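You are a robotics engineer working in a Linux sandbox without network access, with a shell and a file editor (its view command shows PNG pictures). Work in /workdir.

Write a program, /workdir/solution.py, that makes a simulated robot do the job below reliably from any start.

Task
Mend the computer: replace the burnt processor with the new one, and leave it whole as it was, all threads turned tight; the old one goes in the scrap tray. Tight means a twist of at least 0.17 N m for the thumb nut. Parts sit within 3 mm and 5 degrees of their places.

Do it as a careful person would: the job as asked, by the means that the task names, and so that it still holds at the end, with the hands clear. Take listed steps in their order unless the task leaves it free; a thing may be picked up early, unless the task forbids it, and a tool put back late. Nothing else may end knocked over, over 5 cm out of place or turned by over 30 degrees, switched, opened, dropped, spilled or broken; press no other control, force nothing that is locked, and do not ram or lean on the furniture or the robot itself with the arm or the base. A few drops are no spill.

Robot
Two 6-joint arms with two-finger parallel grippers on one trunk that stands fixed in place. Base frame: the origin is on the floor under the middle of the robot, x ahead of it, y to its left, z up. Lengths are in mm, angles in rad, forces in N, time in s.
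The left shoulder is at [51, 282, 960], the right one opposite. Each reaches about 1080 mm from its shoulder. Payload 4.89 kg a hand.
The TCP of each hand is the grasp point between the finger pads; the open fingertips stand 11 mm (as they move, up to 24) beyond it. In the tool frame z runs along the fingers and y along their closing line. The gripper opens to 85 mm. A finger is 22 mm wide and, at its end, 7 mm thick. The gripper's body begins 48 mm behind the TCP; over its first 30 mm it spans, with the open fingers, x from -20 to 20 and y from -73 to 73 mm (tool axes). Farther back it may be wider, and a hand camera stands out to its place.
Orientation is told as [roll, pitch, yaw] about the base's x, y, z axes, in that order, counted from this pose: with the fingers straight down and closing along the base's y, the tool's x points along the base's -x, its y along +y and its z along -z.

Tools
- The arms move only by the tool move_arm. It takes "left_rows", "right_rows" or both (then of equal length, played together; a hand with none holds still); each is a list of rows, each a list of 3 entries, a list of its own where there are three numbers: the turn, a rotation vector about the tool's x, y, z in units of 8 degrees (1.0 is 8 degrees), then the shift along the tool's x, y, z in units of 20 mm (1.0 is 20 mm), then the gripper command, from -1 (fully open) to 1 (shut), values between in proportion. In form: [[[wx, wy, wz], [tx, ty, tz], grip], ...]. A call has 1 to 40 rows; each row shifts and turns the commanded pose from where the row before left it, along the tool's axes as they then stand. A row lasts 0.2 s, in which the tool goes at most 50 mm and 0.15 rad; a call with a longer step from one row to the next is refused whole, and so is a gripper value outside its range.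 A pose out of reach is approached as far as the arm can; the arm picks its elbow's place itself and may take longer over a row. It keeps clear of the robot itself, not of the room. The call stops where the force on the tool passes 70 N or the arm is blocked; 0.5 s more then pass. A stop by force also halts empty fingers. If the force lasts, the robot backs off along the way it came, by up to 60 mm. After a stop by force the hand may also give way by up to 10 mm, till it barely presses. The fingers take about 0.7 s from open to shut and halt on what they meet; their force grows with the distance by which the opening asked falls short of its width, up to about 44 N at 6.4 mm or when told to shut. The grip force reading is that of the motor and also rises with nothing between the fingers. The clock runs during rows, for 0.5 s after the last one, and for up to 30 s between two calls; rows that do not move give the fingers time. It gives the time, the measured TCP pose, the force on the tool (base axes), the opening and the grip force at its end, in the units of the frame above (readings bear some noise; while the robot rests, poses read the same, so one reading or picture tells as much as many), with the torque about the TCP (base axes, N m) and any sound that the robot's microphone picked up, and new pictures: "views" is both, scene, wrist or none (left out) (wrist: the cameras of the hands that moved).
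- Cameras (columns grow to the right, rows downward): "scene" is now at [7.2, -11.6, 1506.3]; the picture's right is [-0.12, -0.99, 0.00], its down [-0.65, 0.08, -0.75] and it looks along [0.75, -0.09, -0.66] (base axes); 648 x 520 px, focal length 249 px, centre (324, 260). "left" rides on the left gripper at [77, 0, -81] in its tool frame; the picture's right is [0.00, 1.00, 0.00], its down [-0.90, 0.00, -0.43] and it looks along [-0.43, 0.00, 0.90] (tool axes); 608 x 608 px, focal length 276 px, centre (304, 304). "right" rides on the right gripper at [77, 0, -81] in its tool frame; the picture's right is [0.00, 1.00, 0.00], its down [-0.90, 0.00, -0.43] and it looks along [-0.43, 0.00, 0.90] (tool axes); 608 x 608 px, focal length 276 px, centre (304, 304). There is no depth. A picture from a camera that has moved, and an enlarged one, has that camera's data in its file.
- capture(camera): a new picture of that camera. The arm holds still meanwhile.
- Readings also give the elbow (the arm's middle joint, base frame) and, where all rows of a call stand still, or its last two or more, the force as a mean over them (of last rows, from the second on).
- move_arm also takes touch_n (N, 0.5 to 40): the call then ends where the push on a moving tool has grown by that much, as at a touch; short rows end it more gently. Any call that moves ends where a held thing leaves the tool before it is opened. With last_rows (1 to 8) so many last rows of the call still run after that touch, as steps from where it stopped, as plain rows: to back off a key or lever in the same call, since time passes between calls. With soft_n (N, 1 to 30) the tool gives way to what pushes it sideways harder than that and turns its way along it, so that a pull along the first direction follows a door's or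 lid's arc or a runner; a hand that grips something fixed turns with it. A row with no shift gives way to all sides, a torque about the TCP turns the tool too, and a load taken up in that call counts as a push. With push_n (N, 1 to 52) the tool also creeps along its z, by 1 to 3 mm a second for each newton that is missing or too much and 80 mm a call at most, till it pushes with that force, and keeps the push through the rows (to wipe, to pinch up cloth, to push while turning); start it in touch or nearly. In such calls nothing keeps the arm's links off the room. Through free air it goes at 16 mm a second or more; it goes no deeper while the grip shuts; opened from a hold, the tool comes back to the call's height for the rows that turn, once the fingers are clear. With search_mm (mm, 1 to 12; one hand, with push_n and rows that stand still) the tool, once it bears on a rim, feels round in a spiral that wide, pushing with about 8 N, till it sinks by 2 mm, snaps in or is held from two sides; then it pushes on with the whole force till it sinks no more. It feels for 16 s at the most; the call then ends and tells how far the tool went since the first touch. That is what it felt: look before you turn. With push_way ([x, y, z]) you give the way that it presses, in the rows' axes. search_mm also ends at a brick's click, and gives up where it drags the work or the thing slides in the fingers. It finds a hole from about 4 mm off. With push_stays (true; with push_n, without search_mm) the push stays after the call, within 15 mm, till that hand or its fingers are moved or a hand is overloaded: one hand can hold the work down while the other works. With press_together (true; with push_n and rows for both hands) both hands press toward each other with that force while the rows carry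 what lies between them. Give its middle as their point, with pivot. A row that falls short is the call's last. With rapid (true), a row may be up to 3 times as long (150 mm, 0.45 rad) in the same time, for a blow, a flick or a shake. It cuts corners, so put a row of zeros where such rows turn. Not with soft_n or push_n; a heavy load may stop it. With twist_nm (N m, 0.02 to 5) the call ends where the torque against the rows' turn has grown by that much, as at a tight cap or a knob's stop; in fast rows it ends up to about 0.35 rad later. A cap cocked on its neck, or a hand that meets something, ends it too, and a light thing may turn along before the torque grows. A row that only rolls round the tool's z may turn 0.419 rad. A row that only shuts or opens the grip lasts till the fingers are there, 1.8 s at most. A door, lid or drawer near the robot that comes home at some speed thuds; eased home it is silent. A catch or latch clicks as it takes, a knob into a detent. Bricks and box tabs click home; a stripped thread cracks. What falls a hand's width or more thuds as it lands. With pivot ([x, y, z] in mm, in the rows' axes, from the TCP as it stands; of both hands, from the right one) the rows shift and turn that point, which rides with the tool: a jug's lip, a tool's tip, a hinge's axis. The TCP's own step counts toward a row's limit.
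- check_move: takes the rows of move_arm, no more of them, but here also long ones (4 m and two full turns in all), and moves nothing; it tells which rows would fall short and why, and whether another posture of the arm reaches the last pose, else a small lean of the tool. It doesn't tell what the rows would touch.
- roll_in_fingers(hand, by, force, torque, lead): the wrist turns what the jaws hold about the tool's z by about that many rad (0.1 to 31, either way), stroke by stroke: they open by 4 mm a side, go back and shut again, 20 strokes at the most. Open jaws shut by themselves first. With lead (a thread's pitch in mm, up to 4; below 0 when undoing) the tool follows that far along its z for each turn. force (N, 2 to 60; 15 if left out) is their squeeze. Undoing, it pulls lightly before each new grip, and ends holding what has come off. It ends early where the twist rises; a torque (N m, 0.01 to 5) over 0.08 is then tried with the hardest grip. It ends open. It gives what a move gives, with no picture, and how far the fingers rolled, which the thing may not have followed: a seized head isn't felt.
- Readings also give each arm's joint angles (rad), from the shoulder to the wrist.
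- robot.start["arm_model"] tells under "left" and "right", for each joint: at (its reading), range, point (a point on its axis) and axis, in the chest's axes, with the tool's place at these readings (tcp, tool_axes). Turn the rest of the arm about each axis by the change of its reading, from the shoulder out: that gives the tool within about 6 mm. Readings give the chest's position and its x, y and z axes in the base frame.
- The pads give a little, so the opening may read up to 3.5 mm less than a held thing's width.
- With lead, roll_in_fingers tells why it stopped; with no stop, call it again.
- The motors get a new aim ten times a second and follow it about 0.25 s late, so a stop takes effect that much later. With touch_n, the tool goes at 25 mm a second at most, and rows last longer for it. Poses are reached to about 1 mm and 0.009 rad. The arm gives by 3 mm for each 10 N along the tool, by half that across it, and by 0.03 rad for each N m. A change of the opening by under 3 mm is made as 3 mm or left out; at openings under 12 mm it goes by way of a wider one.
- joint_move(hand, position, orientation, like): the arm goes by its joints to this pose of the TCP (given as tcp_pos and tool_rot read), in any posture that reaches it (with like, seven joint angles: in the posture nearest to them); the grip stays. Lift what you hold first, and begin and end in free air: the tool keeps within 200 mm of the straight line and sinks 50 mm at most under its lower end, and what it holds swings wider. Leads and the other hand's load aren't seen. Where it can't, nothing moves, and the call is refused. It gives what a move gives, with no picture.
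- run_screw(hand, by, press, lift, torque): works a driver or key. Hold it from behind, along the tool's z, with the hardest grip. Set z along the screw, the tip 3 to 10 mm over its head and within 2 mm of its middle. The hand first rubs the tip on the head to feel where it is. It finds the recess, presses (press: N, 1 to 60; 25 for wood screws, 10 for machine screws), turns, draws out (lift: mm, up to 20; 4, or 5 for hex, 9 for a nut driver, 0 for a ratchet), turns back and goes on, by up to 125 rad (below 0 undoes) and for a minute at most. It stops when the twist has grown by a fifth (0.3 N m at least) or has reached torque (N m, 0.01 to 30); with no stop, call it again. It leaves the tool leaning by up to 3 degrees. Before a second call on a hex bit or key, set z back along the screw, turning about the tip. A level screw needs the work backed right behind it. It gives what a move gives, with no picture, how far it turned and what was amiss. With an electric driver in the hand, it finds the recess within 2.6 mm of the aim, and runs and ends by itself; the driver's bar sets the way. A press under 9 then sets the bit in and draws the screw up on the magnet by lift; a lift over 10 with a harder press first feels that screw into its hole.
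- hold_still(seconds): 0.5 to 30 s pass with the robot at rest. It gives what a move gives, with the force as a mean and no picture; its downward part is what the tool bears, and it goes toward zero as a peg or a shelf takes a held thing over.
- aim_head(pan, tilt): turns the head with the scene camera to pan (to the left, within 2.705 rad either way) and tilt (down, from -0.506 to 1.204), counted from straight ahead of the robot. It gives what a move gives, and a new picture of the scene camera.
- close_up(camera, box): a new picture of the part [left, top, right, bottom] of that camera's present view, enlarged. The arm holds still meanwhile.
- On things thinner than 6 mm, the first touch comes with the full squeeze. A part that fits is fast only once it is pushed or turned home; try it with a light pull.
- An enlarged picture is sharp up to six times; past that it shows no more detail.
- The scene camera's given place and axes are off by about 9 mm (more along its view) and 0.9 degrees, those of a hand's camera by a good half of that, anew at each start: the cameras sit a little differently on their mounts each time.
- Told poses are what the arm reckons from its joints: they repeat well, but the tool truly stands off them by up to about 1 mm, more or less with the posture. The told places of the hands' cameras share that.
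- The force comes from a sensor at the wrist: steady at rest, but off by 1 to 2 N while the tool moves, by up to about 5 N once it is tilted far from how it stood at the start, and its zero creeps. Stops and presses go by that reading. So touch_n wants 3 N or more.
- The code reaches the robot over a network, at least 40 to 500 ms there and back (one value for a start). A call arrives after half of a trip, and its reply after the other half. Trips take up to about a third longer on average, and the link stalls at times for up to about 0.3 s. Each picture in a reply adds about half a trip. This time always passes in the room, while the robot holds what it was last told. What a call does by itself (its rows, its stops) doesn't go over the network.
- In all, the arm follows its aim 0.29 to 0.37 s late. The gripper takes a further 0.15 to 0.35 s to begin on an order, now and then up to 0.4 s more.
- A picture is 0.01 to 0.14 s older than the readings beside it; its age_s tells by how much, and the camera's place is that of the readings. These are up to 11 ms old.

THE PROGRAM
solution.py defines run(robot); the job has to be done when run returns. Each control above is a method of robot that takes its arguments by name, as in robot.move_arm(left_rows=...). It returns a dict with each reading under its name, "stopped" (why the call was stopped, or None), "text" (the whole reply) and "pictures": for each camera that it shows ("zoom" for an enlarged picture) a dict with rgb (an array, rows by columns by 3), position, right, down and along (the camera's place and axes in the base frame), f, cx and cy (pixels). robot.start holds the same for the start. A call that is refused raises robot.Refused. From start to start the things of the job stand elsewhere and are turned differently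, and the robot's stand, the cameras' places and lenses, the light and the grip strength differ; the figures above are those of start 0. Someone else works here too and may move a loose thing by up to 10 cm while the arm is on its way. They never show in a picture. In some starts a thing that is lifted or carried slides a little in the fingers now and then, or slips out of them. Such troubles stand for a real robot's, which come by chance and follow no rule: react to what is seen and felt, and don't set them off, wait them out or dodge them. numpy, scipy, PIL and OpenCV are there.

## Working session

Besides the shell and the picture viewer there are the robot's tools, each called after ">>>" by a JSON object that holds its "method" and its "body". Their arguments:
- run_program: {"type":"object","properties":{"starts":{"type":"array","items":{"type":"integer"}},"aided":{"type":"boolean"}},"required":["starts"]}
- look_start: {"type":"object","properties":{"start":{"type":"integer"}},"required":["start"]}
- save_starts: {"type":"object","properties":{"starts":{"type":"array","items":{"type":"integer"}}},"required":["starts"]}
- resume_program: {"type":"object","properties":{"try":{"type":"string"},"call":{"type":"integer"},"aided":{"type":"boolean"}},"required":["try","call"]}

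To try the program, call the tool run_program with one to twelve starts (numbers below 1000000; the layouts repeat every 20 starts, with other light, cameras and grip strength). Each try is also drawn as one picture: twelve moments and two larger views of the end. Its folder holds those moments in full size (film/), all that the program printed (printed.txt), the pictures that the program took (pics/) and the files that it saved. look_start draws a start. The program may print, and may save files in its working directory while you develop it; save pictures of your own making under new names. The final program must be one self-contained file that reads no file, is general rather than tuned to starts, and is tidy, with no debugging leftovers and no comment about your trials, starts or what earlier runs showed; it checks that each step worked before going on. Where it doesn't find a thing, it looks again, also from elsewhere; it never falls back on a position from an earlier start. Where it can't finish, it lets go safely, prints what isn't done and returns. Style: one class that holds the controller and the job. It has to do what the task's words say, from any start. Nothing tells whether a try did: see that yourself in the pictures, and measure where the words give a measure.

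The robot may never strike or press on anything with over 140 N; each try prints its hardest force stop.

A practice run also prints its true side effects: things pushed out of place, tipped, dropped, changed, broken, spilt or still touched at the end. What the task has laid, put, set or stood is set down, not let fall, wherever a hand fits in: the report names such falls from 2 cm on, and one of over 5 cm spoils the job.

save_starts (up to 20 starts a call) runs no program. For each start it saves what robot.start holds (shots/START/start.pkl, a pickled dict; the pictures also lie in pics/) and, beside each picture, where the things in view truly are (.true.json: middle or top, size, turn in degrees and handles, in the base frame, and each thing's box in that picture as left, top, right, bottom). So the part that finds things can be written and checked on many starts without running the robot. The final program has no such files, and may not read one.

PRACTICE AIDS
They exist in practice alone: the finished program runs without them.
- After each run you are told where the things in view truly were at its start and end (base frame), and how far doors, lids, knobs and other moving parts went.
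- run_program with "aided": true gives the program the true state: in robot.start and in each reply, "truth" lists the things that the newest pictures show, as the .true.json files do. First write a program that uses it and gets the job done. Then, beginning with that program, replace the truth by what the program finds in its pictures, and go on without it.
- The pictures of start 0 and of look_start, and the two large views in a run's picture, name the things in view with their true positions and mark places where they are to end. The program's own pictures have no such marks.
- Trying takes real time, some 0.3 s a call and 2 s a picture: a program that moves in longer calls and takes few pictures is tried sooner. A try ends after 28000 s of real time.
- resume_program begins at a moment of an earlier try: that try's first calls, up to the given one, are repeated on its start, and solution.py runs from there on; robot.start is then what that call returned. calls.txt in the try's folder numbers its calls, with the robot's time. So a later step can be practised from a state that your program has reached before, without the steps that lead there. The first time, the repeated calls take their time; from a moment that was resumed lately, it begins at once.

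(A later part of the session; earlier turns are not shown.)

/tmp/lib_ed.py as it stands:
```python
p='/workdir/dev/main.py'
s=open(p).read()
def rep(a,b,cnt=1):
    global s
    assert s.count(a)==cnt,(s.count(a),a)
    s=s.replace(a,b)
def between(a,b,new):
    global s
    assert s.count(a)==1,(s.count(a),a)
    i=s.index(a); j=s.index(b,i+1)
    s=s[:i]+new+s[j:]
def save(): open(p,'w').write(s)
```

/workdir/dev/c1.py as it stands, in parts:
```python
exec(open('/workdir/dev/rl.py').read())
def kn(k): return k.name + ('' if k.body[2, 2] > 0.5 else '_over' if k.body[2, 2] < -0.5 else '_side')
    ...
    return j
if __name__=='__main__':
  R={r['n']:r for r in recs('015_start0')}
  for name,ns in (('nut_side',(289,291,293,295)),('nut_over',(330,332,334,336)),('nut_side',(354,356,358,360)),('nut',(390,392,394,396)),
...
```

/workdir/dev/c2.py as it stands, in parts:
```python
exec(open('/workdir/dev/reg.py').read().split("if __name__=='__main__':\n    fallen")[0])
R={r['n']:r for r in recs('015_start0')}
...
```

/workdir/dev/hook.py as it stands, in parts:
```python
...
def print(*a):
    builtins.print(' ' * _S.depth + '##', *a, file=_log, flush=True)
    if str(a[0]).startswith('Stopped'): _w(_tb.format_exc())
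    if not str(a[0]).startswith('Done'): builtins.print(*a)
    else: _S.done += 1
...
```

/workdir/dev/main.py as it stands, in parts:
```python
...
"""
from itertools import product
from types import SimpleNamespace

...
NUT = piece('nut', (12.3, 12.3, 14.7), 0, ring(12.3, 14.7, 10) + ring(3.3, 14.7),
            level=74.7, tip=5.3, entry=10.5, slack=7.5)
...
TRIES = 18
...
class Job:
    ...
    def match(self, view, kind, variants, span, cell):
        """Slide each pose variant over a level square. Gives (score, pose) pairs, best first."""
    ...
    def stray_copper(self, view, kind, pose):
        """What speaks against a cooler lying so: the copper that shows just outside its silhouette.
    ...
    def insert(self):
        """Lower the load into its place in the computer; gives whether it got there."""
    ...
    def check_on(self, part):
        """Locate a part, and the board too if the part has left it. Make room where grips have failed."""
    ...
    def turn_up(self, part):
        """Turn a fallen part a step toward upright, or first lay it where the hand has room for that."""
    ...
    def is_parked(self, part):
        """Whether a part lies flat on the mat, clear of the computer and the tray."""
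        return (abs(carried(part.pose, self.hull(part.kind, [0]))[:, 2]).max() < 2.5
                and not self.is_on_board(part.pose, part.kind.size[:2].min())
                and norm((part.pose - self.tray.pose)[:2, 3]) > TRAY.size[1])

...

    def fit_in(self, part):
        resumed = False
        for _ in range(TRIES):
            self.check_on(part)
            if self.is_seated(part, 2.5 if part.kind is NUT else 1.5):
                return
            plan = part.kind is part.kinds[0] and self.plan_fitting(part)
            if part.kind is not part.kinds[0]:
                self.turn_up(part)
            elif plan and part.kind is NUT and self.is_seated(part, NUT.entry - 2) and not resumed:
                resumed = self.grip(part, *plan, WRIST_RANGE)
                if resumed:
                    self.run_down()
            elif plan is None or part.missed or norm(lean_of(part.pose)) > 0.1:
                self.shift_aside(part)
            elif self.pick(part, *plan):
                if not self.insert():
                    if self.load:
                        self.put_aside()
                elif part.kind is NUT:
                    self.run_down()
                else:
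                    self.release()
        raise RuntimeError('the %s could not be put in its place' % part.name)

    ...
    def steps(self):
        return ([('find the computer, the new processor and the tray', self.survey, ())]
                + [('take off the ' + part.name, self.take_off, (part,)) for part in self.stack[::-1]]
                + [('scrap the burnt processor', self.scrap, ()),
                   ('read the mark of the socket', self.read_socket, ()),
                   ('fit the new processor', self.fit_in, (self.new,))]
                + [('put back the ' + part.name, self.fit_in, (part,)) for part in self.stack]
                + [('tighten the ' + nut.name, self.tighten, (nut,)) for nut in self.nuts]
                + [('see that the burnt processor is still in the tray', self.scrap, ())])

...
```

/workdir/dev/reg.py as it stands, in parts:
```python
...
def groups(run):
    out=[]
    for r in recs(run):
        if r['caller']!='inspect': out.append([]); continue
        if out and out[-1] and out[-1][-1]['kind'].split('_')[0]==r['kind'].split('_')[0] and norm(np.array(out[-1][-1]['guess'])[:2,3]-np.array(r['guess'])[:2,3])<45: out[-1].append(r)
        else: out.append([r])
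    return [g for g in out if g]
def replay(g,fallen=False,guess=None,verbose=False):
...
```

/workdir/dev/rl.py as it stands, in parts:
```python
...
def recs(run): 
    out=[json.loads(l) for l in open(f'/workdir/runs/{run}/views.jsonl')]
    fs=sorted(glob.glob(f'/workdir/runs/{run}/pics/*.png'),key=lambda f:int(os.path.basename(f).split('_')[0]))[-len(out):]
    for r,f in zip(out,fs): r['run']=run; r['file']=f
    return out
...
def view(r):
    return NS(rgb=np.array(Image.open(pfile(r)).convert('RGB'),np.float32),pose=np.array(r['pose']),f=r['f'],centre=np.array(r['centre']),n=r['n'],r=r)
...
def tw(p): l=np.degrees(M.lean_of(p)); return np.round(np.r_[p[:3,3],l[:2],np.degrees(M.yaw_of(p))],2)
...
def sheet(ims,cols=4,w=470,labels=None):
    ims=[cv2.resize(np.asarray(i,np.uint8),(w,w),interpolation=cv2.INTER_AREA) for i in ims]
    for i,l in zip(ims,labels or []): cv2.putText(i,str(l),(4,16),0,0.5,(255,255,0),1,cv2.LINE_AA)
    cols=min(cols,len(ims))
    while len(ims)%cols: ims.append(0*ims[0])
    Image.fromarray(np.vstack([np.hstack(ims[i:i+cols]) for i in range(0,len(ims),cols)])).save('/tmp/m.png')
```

View /tmp/m.png

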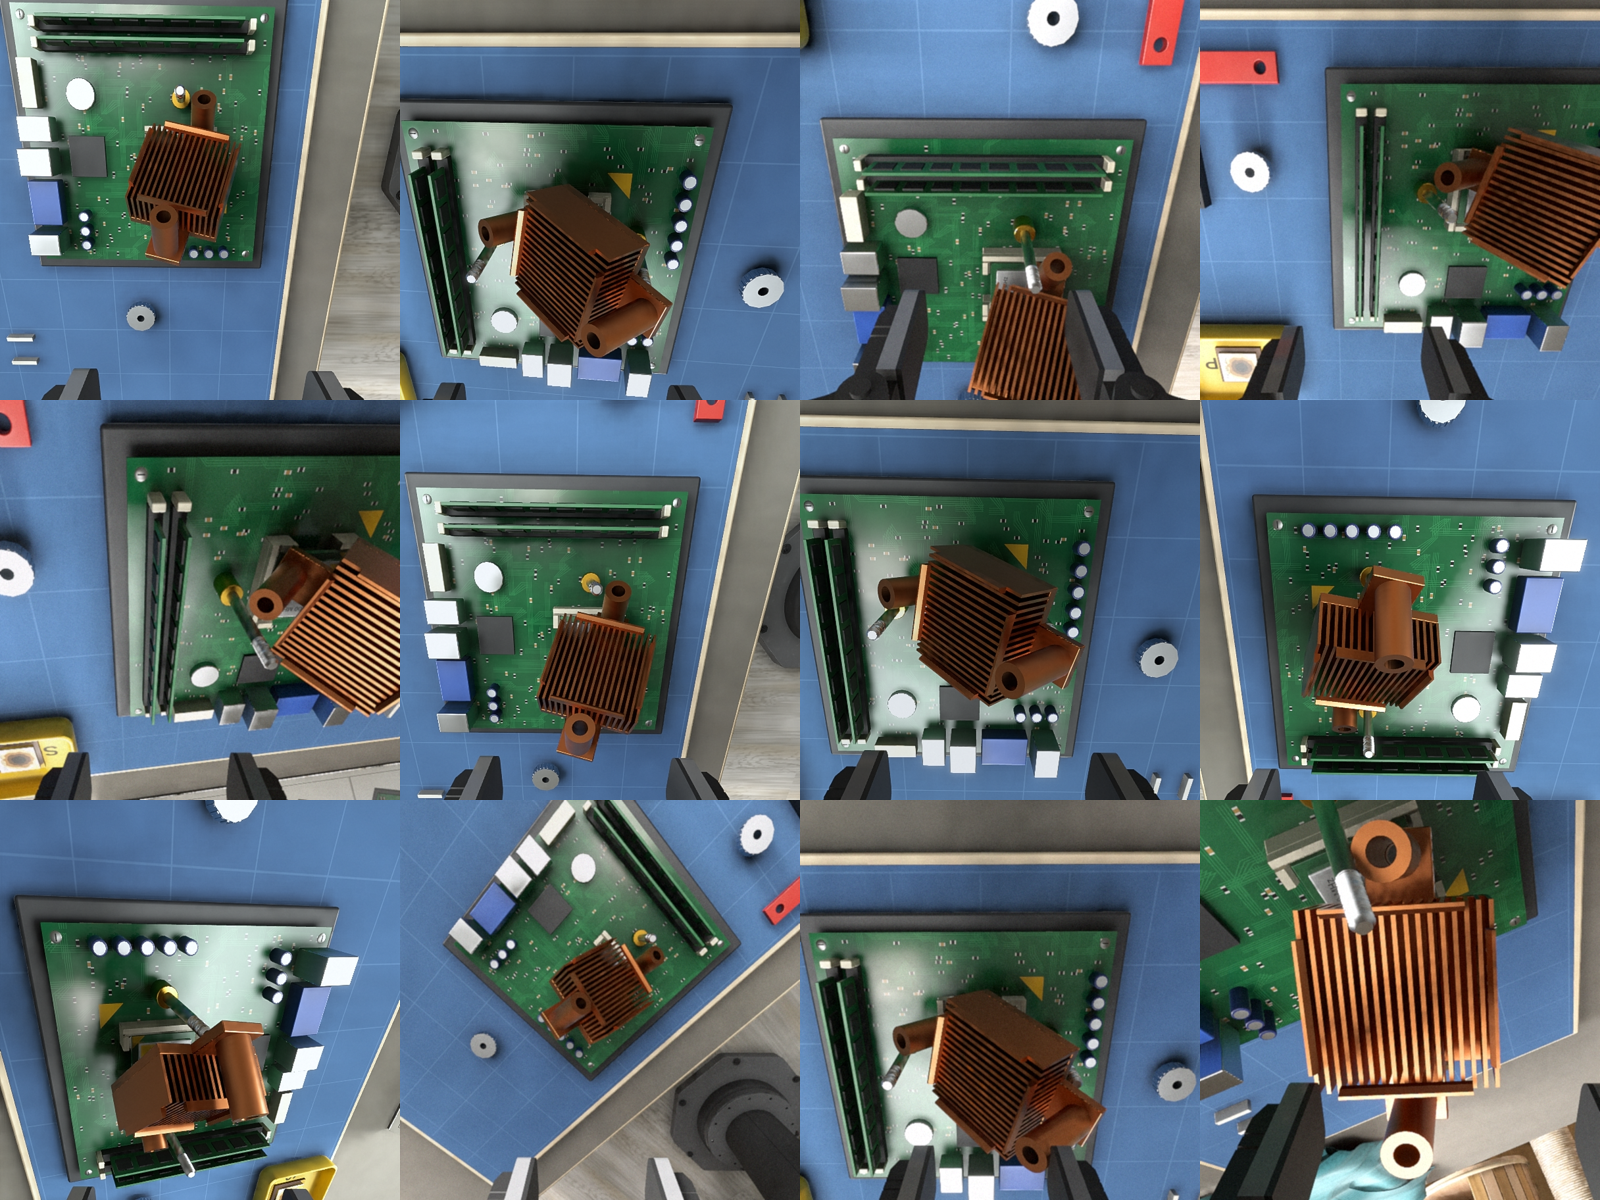

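```bash
cd /workdir; export OMP_NUM_THREADS=1; cat dev/c1.py | head -40; cat > /tmp/regc.py <<'EOF'
import sys
mod=sys.argv[1]
src=open('/workdir/dev/reg.py').read().split("if __name__=='__main__':\n    fallen")[0]
import importlib; sys.path.insert(0,'/workdir/dev'); sys.modules['main']=importlib.import_module(mod)
exec(src)
for run in sys.argv[2:]:
    for g in groups(run):
        if not g[0]['kind'].startswith('cooler'): continue
        ok,th,sup,err,dt,t=replay(g,True)
        print(run,[r['n'] for r in g],ok,kn(th.kind),None if th.pose is None else tw(th.pose),round(sup,2),None if err is None else err.round(1),'%.1fs'%dt, t and t['tilt'],flush=True)
EOF
(timeout 550 python3 /tmp/regc.py main 031_start62 031_start70 032_start74 > /tmp/o_new.txt 2>&1 &  timeout 550 python3 /tmp/regc.py main_038 031_start62 031_start70 032_start74 > /tmp/o_old.txt 2>&1; wait); echo NEW; cat /tmp/o_new.txt; echo OLD; cat /tmp/o_old.txt
```

```text
exec(open('/workdir/dev/rl.py').read())
def kn(k): return k.name + ('' if k.body[2, 2] > 0.5 else '_over' if k.body[2, 2] < -0.5 else '_side')
def fresh():
    j=M.Job.__new__(M.Job)
    j.board, j.tray = M.item('mainboard', M.BOARD), M.item('scrap tray', M.TRAY)
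    j.new, j.burnt = M.item('new processor', *M.CHIPS), M.item('burnt processor', *M.CHIPS)
    j.nuts = [M.item('first nut', *M.NUTS), M.item('second nut', *M.NUTS)]
    j.stack = [M.item('cooler', *M.COOLERS), M.item('fan', *M.FANS), M.item('clamp bar', *M.BARS)] + j.nuts
    j.parts = [j.new, j.burnt] + j.stack
    j.things = [j.board, j.tray] + j.parts
    j.load=None; j.stands=[]
    return j
if __name__=='__main__':
  R={r['n']:r for r in recs('015_start0')}
  for name,ns in (('nut_side',(289,291,293,295)),('nut_over',(330,332,334,336)),('nut_side',(354,356,358,360)),('nut',(390,392,394,396)),
                ('fan_side',(416,418,420,422)),('fan_over',(452,454,456,458)),('fan_side',(477,479,481,483)),('fan',(513,515,517,519))):
    print('==',name)
    j=fresh(); th=j.nuts[0] if 'nut' in name else j.stack[1]
    last=None
    for n in ns:
        th.kind=th.kinds[0]; th.fallen=True
        v=view(R[n]); g=np.array(R[n]['guess']); g=M.flat((g[0,3]+5,g[1,3]-7,0),0.3)
        t0=time.time(); found=j.recognise(th,v,M.sighting(th.kind,g))
        print(n,'%.1fs'%(time.time()-t0),[(kn(s.kind),tw(s.pose).tolist(),round(s.support,2)) for s in found])
        if last and found+last[1]:
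            for s in found+last[1]:
                p,sup=j.refine([last[0],v],s.kind,s.pose); print('     pair',kn(s.kind),tw(p),round(sup,2))
        last=(v,found)
NEW
031_start62 [218, 220] False cooler None 0 None 5.7s 0
031_start62 [234, 236, 238, 240, 242] False cooler None 0 None 66.0s 43
031_start62 [258, 260, 262] False cooler None 0 None 46.0s 43
031_start62 [345, 347] True cooler [-114.93  176.1     0.      0.      0.     -0.26] 0.97 [0.5 0.1 0. ] 3.8s 0
031_start62 [363, 365] False cooler None 0 None 5.0s 0
031_start70 [255, 257] False cooler None 0 None 5.0s 0
031_start70 [358, 360] True cooler [-115.59 -185.79    0.      0.      0.     -0.1 ] 0.75 [-0.2  0.2  0. ] 4.3s 0
031_start70 [373, 375, 379, 382, 384] False cooler None 0 None 65.7s 47
031_start70 [397, 402, 405, 407, 410] False cooler None 0 None 72.8s 47
031_start70 [412, 414, 416, 418, 420, 422, 424, 426, 428, 430] False cooler None 0 None 138.9s 47
OLD
031_start62 [218, 220] False cooler None 0.52 None 3.8s 0
031_start62 [234, 236, 238, 240, 242] False cooler None 0.62 None 69.8s 43
031_start62 [258, 260, 262] False cooler None 0.51 None 49.7s 43
031_start62 [345, 347] True cooler [-114.93  176.1     0.      0.      0.     -0.26] 0.97 [0.5 0.1 0. ] 3.2s 0
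031_start62 [363, 365] False cooler None 0.55 None 4.6s 0
031_start70 [255, 257] False cooler None 0.55 None 5.2s 0
031_start70 [358, 360] True cooler [-115.59 -185.79    0.      0.      0.     -0.1 ] 0.75 [-0.2  0.2  0. ] 3.8s 0
031_start70 [373, 375, 379, 382, 384] False cooler None 0 None 67.6s 47
031_start70 [397, 402, 405, 407, 410] False cooler None 0 None 75.8s 47
031_start70 [412, 414, 416, 418, 420, 422, 424, 426, 428, 430] False cooler None 0 None 127.5s 47
```

```bash
cd /workdir; cmp solution.py dev/main_038.py && echo same; diff dev/main.py dev/main_038.py | head -60; cat dev/rl.py; pgrep -af python | head
```

```text
same
219,221d218
< # The corners of the cooler's block of fins, of its tubes and of the plate under them.
< COOLER_BULK = ([list(product((-28, 28), (-28, 28), (0, 31))), list(product((-10, 10), (-51, 51), (0, 3)))]
<                + [[(*(at + (0, y)), z) for at in 7.5 * circle(8) for z in (0, 38)] for y in (-STUD, STUD)])
655,656c652
<         support = min(share * (norm((own - pose)[:3, 3]) < 1.4) - self.stray_copper(view, kind, own)
<                       for view, (own, share) in zip(views, fits))
---
>         support = min(share * (norm((own - pose)[:3, 3]) < 1.4) for own, share in fits)
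730,747d725
<     def stray_copper(self, view, kind, pose):
<         """What speaks against a cooler lying so: the copper that shows just outside its silhouette.
< 
<         Its many fins lend support to wrong poses too, but those leave some of it uncovered.
<         """
<         if kind.name != 'cooler' or not self.stack[0].fallen:
<             return 0.0
<         if not hasattr(view, 'copper'):
<             red, green, blue = cv2.split(cv2.resize(view.rgb, None, None, 0.25, 0.25, cv2.INTER_AREA))
<             view.copper = (red > 1.6 * green) & (green > 1.3 * blue) & (red > 20)
<         covered = np.zeros(view.copper.shape, np.uint8)
<         for corners in COOLER_BULK:
<             spots = np.clip(self.pixels(view, carried(pose @ kind.body, corners)) / 4, -999, 999)
<             cv2.fillConvexPoly(covered, cv2.convexHull(spots.astype(np.int32)), 1)
<         width = 3 + int(0.45 * np.sqrt(covered.sum()))
<         band = cv2.dilate(covered, np.ones((width, width))) > covered
<         return np.clip(2 * view.copper[band].sum() / max(covered.sum(), 1) - 0.08, 0, 0.25)
< 
781,782c759,760
<         matches, poses = self.match(view, kind, variants, span, cell)[:400], []
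<         for score, pose in sorted(matches, key=lambda match: self.stray_copper(view, kind, match[1]) - match[0]):
---
>         poses = []
>         for score, pose in self.match(view, kind, variants, span, cell):
import sys,time,json,glob,pickle,os; sys.path.insert(0,'/workdir/dev')
import numpy as np, cv2
from PIL import Image
import main as M
from types import SimpleNamespace as NS
from numpy.linalg import inv,norm
np.set_printoptions(suppress=True,linewidth=200)
J=M.Job.__new__(M.Job)
KIND={k.name:k for k in(M.NUT,M.BAR,M.FAN,M.COOLER,M.CHIP,M.TRAY,M.SOCKET,M.BOARD)}
def recs(run): 
    out=[json.loads(l) for l in open(f'/workdir/runs/{run}/views.jsonl')]
    fs=sorted(glob.glob(f'/workdir/runs/{run}/pics/*.png'),key=lambda f:int(os.path.basename(f).split('_')[0]))[-len(out):]
    for r,f in zip(out,fs): r['run']=run; r['file']=f
    return out
def pfile(r): return r['file']
def view(r):
    return NS(rgb=np.array(Image.open(pfile(r)).convert('RGB'),np.float32),pose=np.array(r['pose']),f=r['f'],centre=np.array(r['centre']),n=r['n'],r=r)
def rec(run,n): return [r for r in recs(run) if r['n']==n][0]
def tw(p): l=np.degrees(M.lean_of(p)); return np.round(np.r_[p[:3,3],l[:2],np.degrees(M.yaw_of(p))],2)
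def draw(v,k,pose):
    im=np.ascontiguousarray(v.rgb.astype(np.uint8)); t=J.trace(v,k,pose,0.6); m=J.misses(t,pose)
    for u in J.pixels(v,M.carried(pose,J.outline(v,k,pose)[0])): cv2.circle(im,tuple(np.round((u-.5)*16).astype(int).tolist()),16,(255,0,255),-1,cv2.LINE_AA,4)
    for u in t.spots[abs(m)<.35]: cv2.circle(im,tuple(np.round((u-.5)*16).astype(int).tolist()),20,(0,255,255),-1,cv2.LINE_AA,4)
    return im
def sheet(ims,cols=4,w=470,labels=None):
    ims=[cv2.resize(np.asarray(i,np.uint8),(w,w),interpolation=cv2.INTER_AREA) for i in ims]
    for i,l in zip(ims,labels or []): cv2.putText(i,str(l),(4,16),0,0.5,(255,255,0),1,cv2.LINE_AA)
    cols=min(cols,len(ims))
    while len(ims)%cols: ims.append(0*ims[0])
    Image.fromarray(np.vstack([np.hstack(ims[i:i+cols]) for i in range(0,len(ims),cols)])).save('/tmp/m.png')
```

```bash
cd /workdir; export OMP_NUM_THREADS=1; cat > /tmp/regc.py <<'EOF'
import sys
mod=sys.argv[1]
src=open('/workdir/dev/reg.py').read().split("if __name__=='__main__':\n    fallen")[0]
import importlib; sys.path.insert(0,'/workdir/dev'); sys.modules['main']=importlib.import_module(mod)
exec(src)
fresh0=fresh
for run in sys.argv[2:]:
    G=groups(run); fresh=fresh0
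    board=[replay(g)[1].pose for g in G if g[0]['kind']=='board'][0]
    def fresh():
        j=fresh0(); j.board.pose=board; return j
    for g in G:
        if not g[0]['kind'].startswith('cooler'): continue
        ok,th,sup,err,dt,t=replay(g[:5],True)
        print(run,[r['n'] for r in g[:5]],ok,kn(th.kind),None if th.pose is None else tw(th.pose),round(sup,2),None if err is None else err.round(1),'%.1fs'%dt, t and t['tilt'],flush=True)
EOF
(timeout 560 python3 /tmp/regc.py main 031_start62 031_start70 032_start74 > /tmp/o_new.txt 2>&1 &  timeout 560 python3 /tmp/regc.py main_038 031_start62 031_start70 032_start74 > /tmp/o_old.txt 2>&1; wait); echo NEW; cat /tmp/o_new.txt; echo OLD; cat /tmp/o_old.txt
```

```text
NEW
031_start62 [218, 220] True cooler [-60.09   0.23  30.3    0.     0.    -0.21] 0.8 [0.3 0.2 0.3] 5.7s 0
031_start62 [234, 236, 238, 240, 242] False cooler None 0 None 64.9s 43
031_start62 [258, 260, 262] True cooler [-69.13  15.6   61.5   39.08 -17.89  -6.67] 0.96 [-0.1 -0.2 39.5] 42.4s 43
031_start62 [345, 347] True cooler [-114.93  176.1     0.      0.      0.     -0.26] 0.97 [0.5 0.1 0. ] 3.7s 0
031_start62 [363, 365] True cooler [-59.75   0.79  30.3    0.     0.    -0.07] 0.87 [ 0.6 -0.2  0.3] 4.8s 0
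031_start70 [255, 257] True cooler [-59.83   0.31  30.3    0.     0.    -0.14] 0.87 [0.6 0.3 0.3] 4.8s 0
031_start70 [358, 360] True cooler [-115.59 -185.79    0.      0.      0.     -0.1 ] 0.75 [-0.2  0.2  0. ] 4.3s 0
031_start70 [373, 375, 379, 382, 384] False cooler None 0 None 66.8s 47
031_start70 [397, 402, 405, 407, 410] False cooler None 0 None 73.5s 47
031_start70 [412, 414, 416, 418, 420] False cooler None 0 None 64.8s 47
031_start70 [437, 440, 442, 444, 447] False cooler None 0 None 69.1s 47
031_start70 [465] False cooler None 0 None 13.1s 47
031_start70 [467, 469, 471, 473, 475] False cooler None 0 None 72.4s 47
031_start70 [485] False cooler None 0 None 12.5s 47
031_start70 [487, 489, 491, 493] False cooler None 0 None 51.7s 47
OLD
031_start62 [218, 220] True cooler [-60.09   0.23  30.3    0.     0.    -0.21] 0.8 [0.3 0.2 0.3] 4.3s 0
031_start62 [234, 236, 238, 240, 242] False cooler None 0.62 None 66.6s 43
031_start62 [258, 260, 262] False cooler None 0.52 None 43.3s 43
031_start62 [345, 347] True cooler [-114.93  176.1     0.      0.      0.     -0.26] 0.97 [0.5 0.1 0. ] 2.7s 0
031_start62 [363, 365] True cooler [-59.75   0.79  30.3    0.     0.    -0.07] 0.87 [ 0.6 -0.2  0.3] 4.7s 0
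031_start70 [255, 257] True cooler [-59.83   0.31  30.3    0.     0.    -0.14] 0.87 [0.6 0.3 0.3] 4.5s 0
031_start70 [358, 360] True cooler [-115.59 -185.79    0.      0.      0.     -0.1 ] 0.75 [-0.2  0.2  0. ] 3.7s 0
031_start70 [373, 375, 379, 382, 384] False cooler None 0 None 62.7s 47
031_start70 [397, 402, 405, 407, 410] False cooler None 0 None 66.5s 47
031_start70 [412, 414, 416, 418, 420] False cooler None 0 None 62.9s 47
031_start70 [437, 440, 442, 444, 447] False cooler None 0 None 70.3s 47
031_start70 [465] False cooler None 0 None 11.6s 47
031_start70 [467, 469, 471, 473, 475] False cooler None 0 None 66.6s 47
031_start70 [485] False cooler None 0 None 15.7s 47
031_start70 [487, 489, 491, 493] False cooler None 0 None 49.1s 47
```

```bash
cd /workdir; export OMP_NUM_THREADS=1; cat > /tmp/v70.py <<'EOF'
exec(open('/workdir/dev/reg.py').read().split("if __name__=='__main__':\n    fallen")[0])
R={r['n']:r for r in recs('031_start70')}
ns=[373,375,379,382,384,397,402,405,407,410,412,414]
for n in ns[:3]+ns[-1:]:
    r=R[n]; print(n,r['kind'],tw(np.array(r['guess'])),[t for t in r['truth'] if 'copper' in t['name']],r['org'])
sheet([view(R[n]).rgb for n in ns],4,400,ns)
EOF
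python3 /tmp/v70.py; cat runs/031_start70/printed.txt | tail -30 | cut -c1-200
```

```text
373 cooler [-68.42 -27.67  97.3    0.17   0.11  -0.07] [{'name': 'copper cooler', 'centre': [789.0, -74.0, 799.0], 'size': [100.0, 56.0, 38.0], 'yaw': -97.0, 'tilt': 47, 'foot_top_z': [748.0, 850.0]}] [865.4, 30.0, 749.0]
375 cooler [-58.42  -0.23  -5.71   0.     0.    -0.09] [{'name': 'copper cooler', 'centre': [789.0, -74.0, 799.0], 'size': [100.0, 56.0, 38.0], 'yaw': -97.0, 'tilt': 47, 'foot_top_z': [748.0, 850.0]}] [865.4, 30.0, 749.0]
379 cooler [-58.42  -0.23  -5.71   0.     0.    -0.09] [{'name': 'copper cooler', 'centre': [789.0, -74.0, 799.0], 'size': [100.0, 56.0, 38.0], 'yaw': -97.0, 'tilt': 47, 'foot_top_z': [748.0, 850.0]}] [865.4, 30.0, 749.0]
414 cooler_side [  70.14 -163.62   16.      0.      0.     -2.05] [{'name': 'copper cooler', 'centre': [789.0, -74.0, 799.0], 'size': [100.0, 56.0, 38.0], 'yaw': -97.0, 'tilt': 47, 'foot_top_z': [748.0, 850.0]}] [865.4, 30.0, 749.0]
The second nut has slipped out of the fingers.
The clamp bar has slipped out of the fingers.
Looking for the clamp bar.
The cooler has slipped out of the fingers.
Looking for the cooler.
The cooler has slipped out of the fingers.
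Looking for the cooler.
Stopped: the cooler is out of reach
Not done: put back the cooler; put back the fan; put back the clamp bar; put back the first nut; put back the second nut; tighten the first nut; tighten the second nut; see that the burnt processor is
```

View /tmp/m.png

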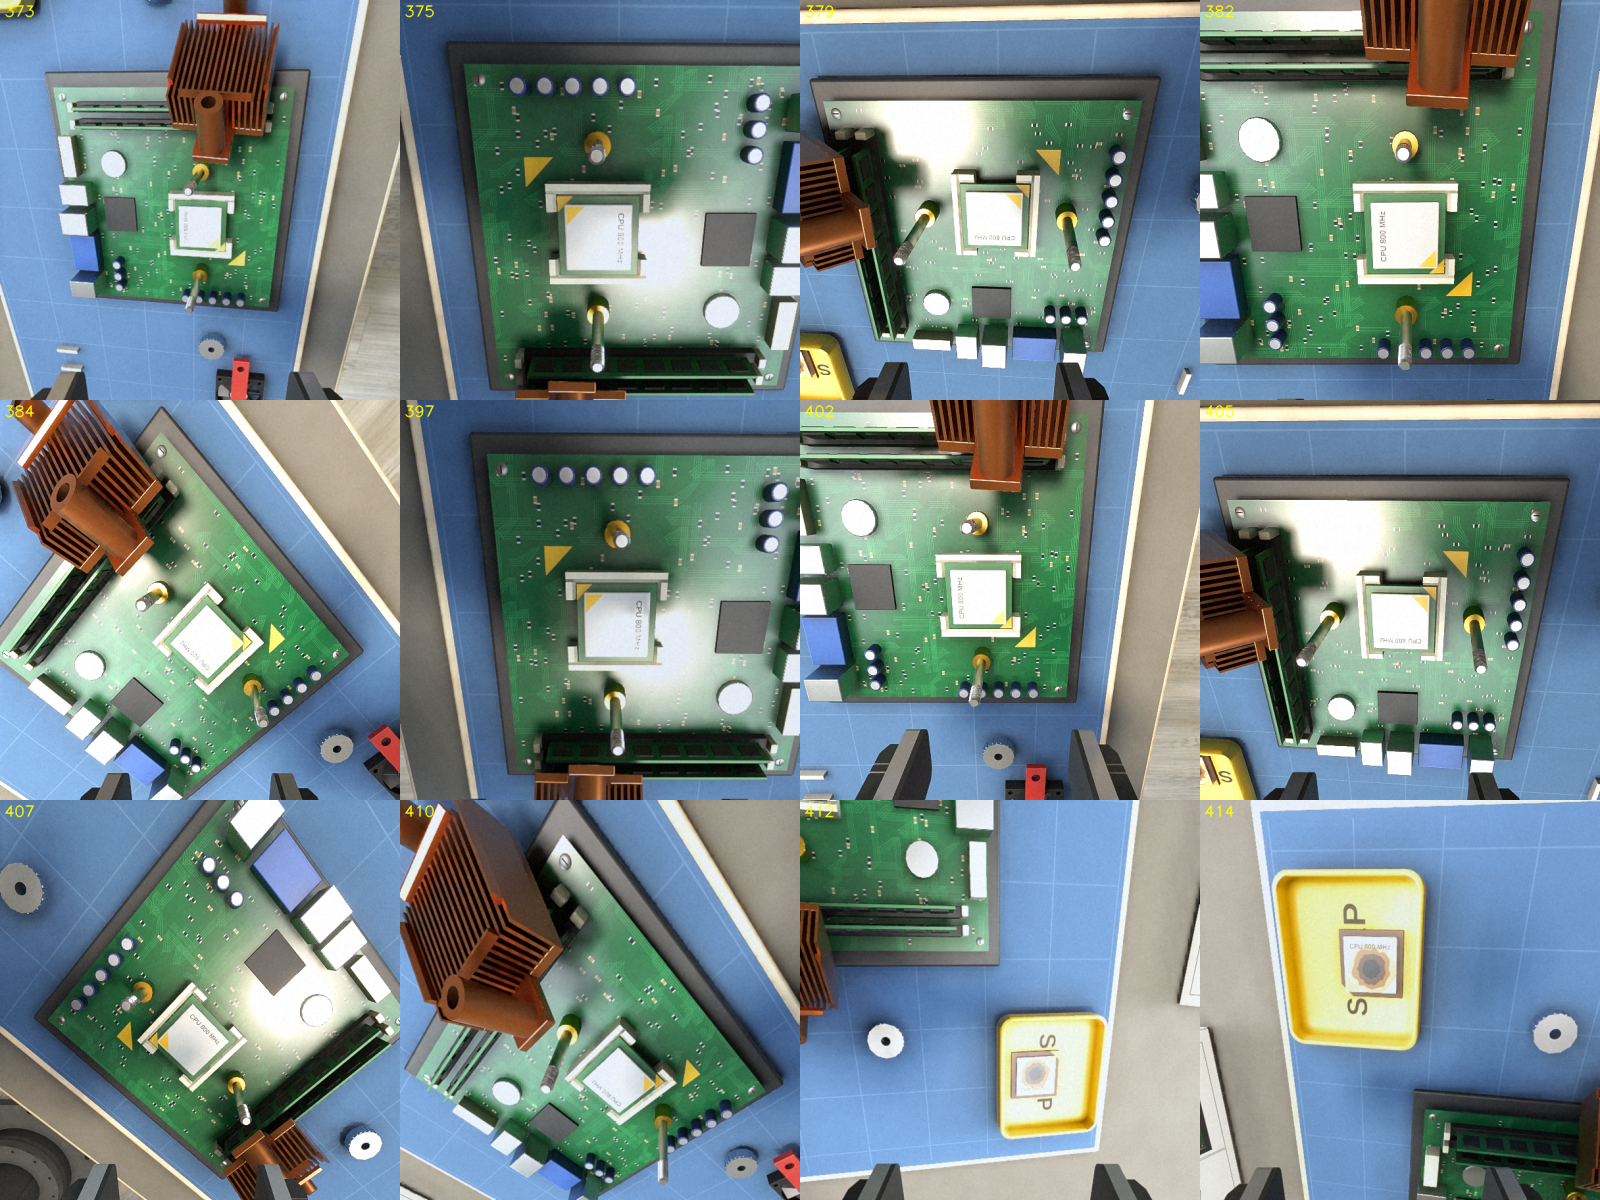

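```bash
cd /workdir; export OMP_NUM_THREADS=1; cat > /tmp/e2.py <<'EOF'
exec(open('/tmp/lib_ed.py').read())
rep('''        matches, poses = self.match(view, kind, variants, span, cell)[:400], []
        for score, pose in sorted(matches, key=lambda match: self.stray_copper(view, kind, match[1]) - match[0]):
''','''        matches, poses = self.match(view, kind, variants, span, cell), []
        matches[:400] = sorted(matches[:400], key=lambda hit: self.stray_copper(view, kind, hit[1]) - hit[0])
        for score, pose in matches:
''')
rep('''    def fit_in(self, part):
        resumed = False
        for _ in range(TRIES):
            self.check_on(part)
''','''    def fit_in(self, part, beneath=None):
        """Bring a part into its place. If it falls on the way, the part beneath is checked again."""
        resumed = shaken = False
        for _ in range(TRIES):
            shaken |= bool(part.fallen and beneath)
            self.check_on(part)
''')
rep('''                self.turn_up(part)
            elif plan and part.kind is NUT''','''                self.turn_up(part)
            elif shaken and not part.fallen and self.is_parked(part):
                shaken = False
                self.fit_in(beneath)
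            elif plan and part.kind is NUT''')
rep('''                + [('put back the ' + part.name, self.fit_in, (part,)) for part in self.stack]
''','''                + [('put back the ' + part.name, self.fit_in, (part, beneath))
                   for part, beneath in zip_longest(self.stack, [self.new] + self.stack[:2])]
''')
rep("from itertools import product\n","from itertools import product, zip_longest\n")
save()
EOF
python3 /tmp/e2.py; awk 'length>110' dev/main.py; python3 -c "import ast;ast.parse(open('dev/main.py').read())"; cat dev/mk.py; ls -t dev/*.py | head -30
```

```text
"""mk.py [script.py|-] [run call]"""
import sys,json,py_compile
s=open('/workdir/dev/main.py').read()+open('/workdir/dev/hook.py').read()
if len(sys.argv)>1 and sys.argv[1]!='-': s+='\n'+open(sys.argv[1]).read()
if len(sys.argv)>3:
    sts=[json.loads(l) for l in open(f'/workdir/runs/{sys.argv[2]}/states.jsonl')]
    st=[x for x in sts if x['n']<=int(sys.argv[3])][-1]; print('resume at call',st['n'],'done',st['done'])
    s+='\n_STATE = '+repr(st)+'\n'
open('/workdir/solution.py','w').write(s); py_compile.compile('/workdir/solution.py',cfile='/tmp/x.pyc',doraise=True); print('built')
dev/main.py
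dev/main_038.py
dev/pure.py
dev/main_033.py
dev/main_032.py
dev/land.py
dev/lean.py
dev/main_028.py
dev/s_cool.py
dev/s_scrap.py
dev/slips.py
dev/main_026b.py
dev/hook.py
dev/c4.py
dev/ph.py
dev/c1.py
dev/reg.py
dev/main_025.py
dev/ctx.py
dev/drop.py
dev/ev.py
dev/c3.py
dev/x2.py
dev/c2.py
dev/main_v3.py
dev/x1.py
dev/oldstate.py
dev/mk.py
dev/main_v2.py
dev/ins.py
```

```bash
cd /workdir; cat dev/hook.py; echo ------; cat dev/drop.py; echo ------; cat dev/s_cool.py; echo -----; cat dev/land.py | head -30; ls runs/*/states.jsonl | tail -20
```

```text
# ---- development wrapper
import builtins, json as _json, time as _time, traceback as _tb
_log = open('log.txt', 'w'); _views = open('views.jsonl', 'w'); _states = open('states.jsonl', 'w'); _S = SimpleNamespace(done=0, n=0, depth=0, truth=[], org=None, t=0, w0=_time.time())
def print(*a):
    builtins.print(' ' * _S.depth + '##', *a, file=_log, flush=True)
    if str(a[0]).startswith('Stopped'): _w(_tb.format_exc())
    if not str(a[0]).startswith('Done'): builtins.print(*a)
    else: _S.done += 1
def _w(*a): builtins.print(' ' * _S.depth + ' '.join(map(str, a)), file=_log, flush=True)
def _kn(k): return k.name + ('' if k.body[2, 2] > 0.5 else '_over' if k.body[2, 2] < -0.5 else '_side')
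def _dump(j):
    L = lambda a: None if a is None else np.asarray(a).tolist()
    _states.write(_json.dumps(dict(n=_S.n, done=_S.done, org=L(_S.org), hand=j.hand, opening=j.opening, seat=L(j.seat), stands=L(j.stands), **{k: {h: L(v) for h, v in getattr(j, k).items()} for k in ('aim', 'base', 'mount')},
        sight={h: L(v) for h, v in j.sight.items()}, lens={h: (v.f, L(v.centre)) for h, v in j.lens.items()}, things=[([k is t.kind for k in t.kinds].index(True), L(t.pose), L(t.home), bool(t.fallen)) for t in j.things])) + '\n'); _states.flush()
def _restore(robot, st):
    A = lambda a: None if a is None else np.array(a)
    pic = lambda h: dict(rgb=np.zeros((608, 608, 3)), f=st['lens'][h][0], cx=st['lens'][h][1][0], cy=st['lens'][h][1][1], position=[0, 0, 0], right=[1, 0, 0], down=[0, 1, 0], along=[0, 0, 1])
    robot.start = dict(robot.hold_still(seconds=0.5), pictures={h: pic(h) for h in SIDES})
    j = Job(robot); _S.org = A(st['org']); _S.done = st['done']
    j.hand, j.opening, j.seat, j.stands = st['hand'], {h: min(v, 85.0) for h, v in st['opening'].items()}, A(st['seat']), list(A(st['stands']))
    for k in ('base', 'mount') + ('aim',) * ('aim' in st): setattr(j, k, {h: A(v) for h, v in st[k].items()})
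    if 'sight' in st: j.sight = {h: tuple(A(v)) for h, v in st['sight'].items()}
    else:
        def placed(pic):
            v = j.view_of(pic); v.pose = j.where() @ j.mount[j.hand]; return v
        j.placed = placed
    for t, (k, p, h, f) in zip(j.things, st['things']): t.kind, t.pose, t.home, t.fallen = t.kinds[k], A(p), A(h), f
    return j
def _f(x):
    if isinstance(x, np.ndarray) and x.shape == (4, 4):
        l = np.degrees(lean_of(x)); return '[%.1f %.1f %.1f y%.1f l%.1f,%.1f]' % (*x[:3, 3], np.degrees(yaw_of(x)), l[0], l[1])
    if isinstance(x, SimpleNamespace) and hasattr(x, 'support'): return '<%s %s %.2f>' % (_kn(x.kind), _f(x.pose), x.support)
    if isinstance(x, SimpleNamespace) and hasattr(x, 'edges'): return _kn(x)
    if isinstance(x, SimpleNamespace): return getattr(x, 'name', 'v%s' % getattr(x, 'n', ''))
    if callable(x): return x.__name__
    if isinstance(x, (float, np.floating)): return '%.2f' % x
    if isinstance(x, (tuple, list)): return '(' + ','.join(map(_f, x)) + ')' if len(x) < 5 else '(..%d)' % len(x)
    if isinstance(x, np.ndarray): return str(np.round(x, 1).tolist())
    if hasattr(x, '__next__'): return 'gen'
    return str(x)
_TN = {'mainboard': 'mainboard', 'scrap tray': 'scrap tray', 'new processor': 'new proc', 'burnt processor': 'burnt', 'cooler': 'copper', 'fan': 'fan', 'clamp bar': 'bar', 'first nut': 'nut', 'second nut': 'nut'}
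def _tr(thing, pose=None):
    pose = thing.pose if pose is None else pose
    c = [t for t in _S.truth if _TN.get(thing.name, '??') in t['name'] and 'centre' in t]
    if not c or _S.org is None or pose is None: return ''
    t = min(c, key=lambda t: norm(np.array(t['centre']) - _S.org - pose[:3, 3]))
    return 'TRUE[%.1f %.1f %.0f..%.0f y%.0f t%s]' % (*(np.array(t['centre']) - _S.org)[:2], *(np.array(t['foot_top_z']) - 749), t['yaw'] + 90, t['tilt'])
class _Proxy:
    def __init__(s, r):
        s._r = r; s.start = r.start; s.Refused = r.Refused
        for t in r.start.get('truth', []):
            if 'work board' in t['name']: _S.org = np.array([t['centre'][0] + 0.4, t['centre'][1], 749])
    def __getattr__(s, name):
        def call(**k):
            _S.n += 1
            r = getattr(s._r, name)(**k)
            if r.get('pictures'): _S.truth = r.get('truth') or []
            for t in _S.truth:
                if 'work board' in t['name'] and _S.org is None: _S.org = np.array([t['centre'][0] + 0.4, t['centre'][1], 749])
            _S.t = r.get('t', _S.t)
            if name == 'move_arm':
                h = 'left' if 'left_rows' in k else 'right'
                _w('.%d t%.0f %s n%d %s p%s r%s F%s Tz%s o%s %s' % (_S.n, _S.t, h[0], len(k[h + '_rows']), {a: b for a, b in k.items() if 'rows' not in a} or '', r[h + '_tcp_pos'], r[h + '_tool_rot'], r[h + '_ft_force'], r[h + '_wrist_torque'][2], r[h + '_opening'], (r['stopped'] or '')[11:90]))
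                for x in r['text'].split('\n'):
                    if not x.startswith(('left_', 'right_', 't:', 'chest', 'head pan', 'stopped', 'stops so', 'truth')) and 'joints allow' not in x: _w('!! ' + x[:200])
            return r
        return call
def _wrap(name):
    f = getattr(Job, name)
    def g(self, *a, **k):
        quiet = name in ('recognise', 'refine', 'has_colours', 'plan', 'turned_to_mark', 'fix_on_grid', 'capture', 'close_up', 'check_hold', 'confirm', 'find_mat', 'lower')
        if name == 'locate' and self.load is None and self.tray.pose is not None: _dump(self)
        if not quiet: _w('>', name, *map(_f, a))
        _S.depth += 1
        try: r = f(self, *a, **k)
        finally: _S.depth -= 1
        extra = ''
        if name in ('capture', 'close_up'):
            r.n = _S.n
            _views.write(_json.dumps(dict(n=_S.n, what=name, hand=self.hand, kind=_kn(a[0]) if a else None, guess=a[1].tolist() if a else None, pose=r.pose.tolist(), f=r.f, centre=r.centre.tolist(), where=self.where().tolist(), load=self.load and self.load.name, truth=_S.truth, org=None if _S.org is None else _S.org.tolist(), caller=_tb.extract_stack()[-2].name)) + '\n'); _views.flush()
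        if name in ('inspect', 'confirm'): extra = _kn(a[0].kind) + _f(a[0].pose) + _tr(a[0])
        if name == 'check_hold' and self.load: extra = 'hold ' + _f(self.hold) + ' at ' + _f(self.where() @ self.hold) + _tr(self.load, self.where() @ self.hold)
        if name == 'grip' and r: extra = 'hold ' + _f(self.hold)
        if name == 'calibrate': extra = 'base ' + _f(self.base[a[0]]) + ' mount ' + _f(self.mount[a[0]][:3, 3])
        if name == 'fix_on_grid': extra = _f(twist_of(inv(self.where() @ self.mount[self.hand]) @ a[0].pose) * (1, 1, 1, 200, 200, 200))
        if name == 'refine': extra = _f([v for v in a[0]]) + _kn(a[1])
        if name == 'lower': extra = 'at ' + _f(self.where()) + ' goal ' + _f(a[0])
        if name == 'read_socket': extra = _f(self.seat)
        if name == 'has_colours' and (r or a[1].f < 330): return r
        if name == 'calibrate': _w('<', name, len(r), extra); return r
        _w('<', name, _f(r), extra)
        return r
    setattr(Job, name, g)
for _n in 'find_mat calibrate fix_on_grid capture close_up refine has_colours turned_to_mark inspect confirm search locate plan grip pick check_hold hover touch_down feel_in lower put_aside insert unscrew run_down twist_tight read_socket follow_board into_tray turn_up recognise drag neighbours'.split():
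    if hasattr(Job, _n): _wrap(_n)
_STATE, _script = None, None
def run(robot):
    try:
        if _STATE: _S.n = _STATE['n']
        j = _restore(_Proxy(robot), _STATE) if _STATE else Job(_Proxy(robot))
        if _script: _script(j)
        else:
            if _STATE:
                steps = j.steps()[_STATE['done']:]; j.steps = lambda: steps
            j.run()
    except Exception:
        _w(_tb.format_exc()); builtins.print(_tb.format_exc()[-600:])
    _w('END t', _S.t, 'wall', _time.time() - _S.w0)
------
_P_DROP, _MAX_DROPS = 0.2, 3
def _script(j):
    rng = np.random.default_rng(int(abs(sum(j.robot.start['left_tcp_pos']) + 7 * sum(j.robot.start['right_tcp_pos'])) * 10) + int(j.lens['left'].f * 100))
    real, drops = j.play, []
    def play(rows, **limits):
        names = [f.name for f in _tb.extract_stack()]
        if j.load and 'travel' in names and len(rows) > 4 and not limits and len(drops) < _MAX_DROPS and all(j.load is not d for d in drops) and rng.random() < _P_DROP * (0.4 if j.load.kind is COOLER else 1):
            drops.append(j.load)
            k = int(rng.integers(4, len(rows) + 1))
            wide = 1 - 2 * (2 * j.load.kind.size[0] + 9) / 85
            rows = [[r[0], r[1], wide if i >= k - 4 else r[2]] for i, r in enumerate(rows[:k])]
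            _w('## TEST DROP', j.load.name, 'row', k)
            j.state = j.robot.move_arm(**{j.hand + '_rows': rows})
            j.state = j.robot.move_arm(**{j.hand + '_rows': [[[0, 0, 0], [0, 0, 0], wide]]})
            return real([j.row()]) or 'stopped'
        return real(rows, **limits)
    j.play = play
    j.run()
------
def _script(j):
    c = j.stack[0]
    j.take_off(c)
    print('off')
    j.fit_in(c)
    print('in')
    j.clear()
-----
import sys,re,glob,json
import numpy as np
from numpy.linalg import norm
TN = {'new processor': 'new proc', 'burnt processor': 'burnt', 'cooler': 'copper', 'fan': 'fan', 'clamp bar': 'bar', 'first nut': 'nut', 'second nut': 'nut'}
rows=[]
for r in sorted(glob.glob('/workdir/runs/*')):
    if r[14:17]<'019': continue
    try: L=open(r+'/log.txt').read().split('\n'); V=[json.loads(l) for l in open(r+'/views.jsonl')]; S=[json.loads(l) for l in open(r+'/states.jsonl')]
    except: continue
    n=0
    for i,l in enumerate(L):
        m=re.match(r' *\.(\d+) ',l)
        if m:n=int(m.group(1))
        if 'has slipped' in l:
            test=any('TEST DROP' in x for x in L[max(0,i-6):i])
            name=l.split('The ')[1].split(' has')[0]
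            k=['b','t','new processor','burnt processor','cooler','fan','clamp bar','first nut','second nut'].index(name)
            aft=[s for s in S if s['n']>=n]; bef=[s for s in S if s['n']<n]
            if not aft: continue
            stop=np.array(aft[0]['things'][k][1])[:3,3]
            key={'fan':'fan','cooler':'cooler','clamp bar':'bar'}.get(name,'nut' if 'nut' in name else 'chip')
            frm=np.array([x for x in L[:i] if 'confirm True '+key in x][-1].split('[')[1].split(' y')[0].split(),float)
            tr=None
            for v in V:
                if v['n']>n and v['org'] is not None:
                    c=[t for t in v['truth'] if TN[name] in t['name'] and 'centre' in t]
                    if 'nut' in name:
                        o=np.array(aft[0]['things'][15-k][1])[:2,3]; c=[t for t in c if norm(np.array(t['centre'])[:2]-v['org'][:2]-o)>5]
                    if c: tr=np.array(c[0]['centre'])-v['org']; tilt=c[0]['tilt']; break
            if tr is None:
runs/031_start66/states.jsonl
runs/031_start67/states.jsonl
runs/031_start68/states.jsonl
runs/031_start69/states.jsonl
runs/031_start70/states.jsonl
runs/031_start71/states.jsonl
runs/032_start40/states.jsonl
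runs/032_start55/states.jsonl
runs/032_start63/states.jsonl
runs/032_start64/states.jsonl
runs/032_start70/states.jsonl
runs/032_start72/states.jsonl
runs/032_start73/states.jsonl
runs/032_start74/states.jsonl
runs/032_start75/states.jsonl
runs/032_start76/states.jsonl
runs/032_start77/states.jsonl
runs/032_start78/states.jsonl
runs/035_start216/states.jsonl
runs/035_start218/states.jsonl
```

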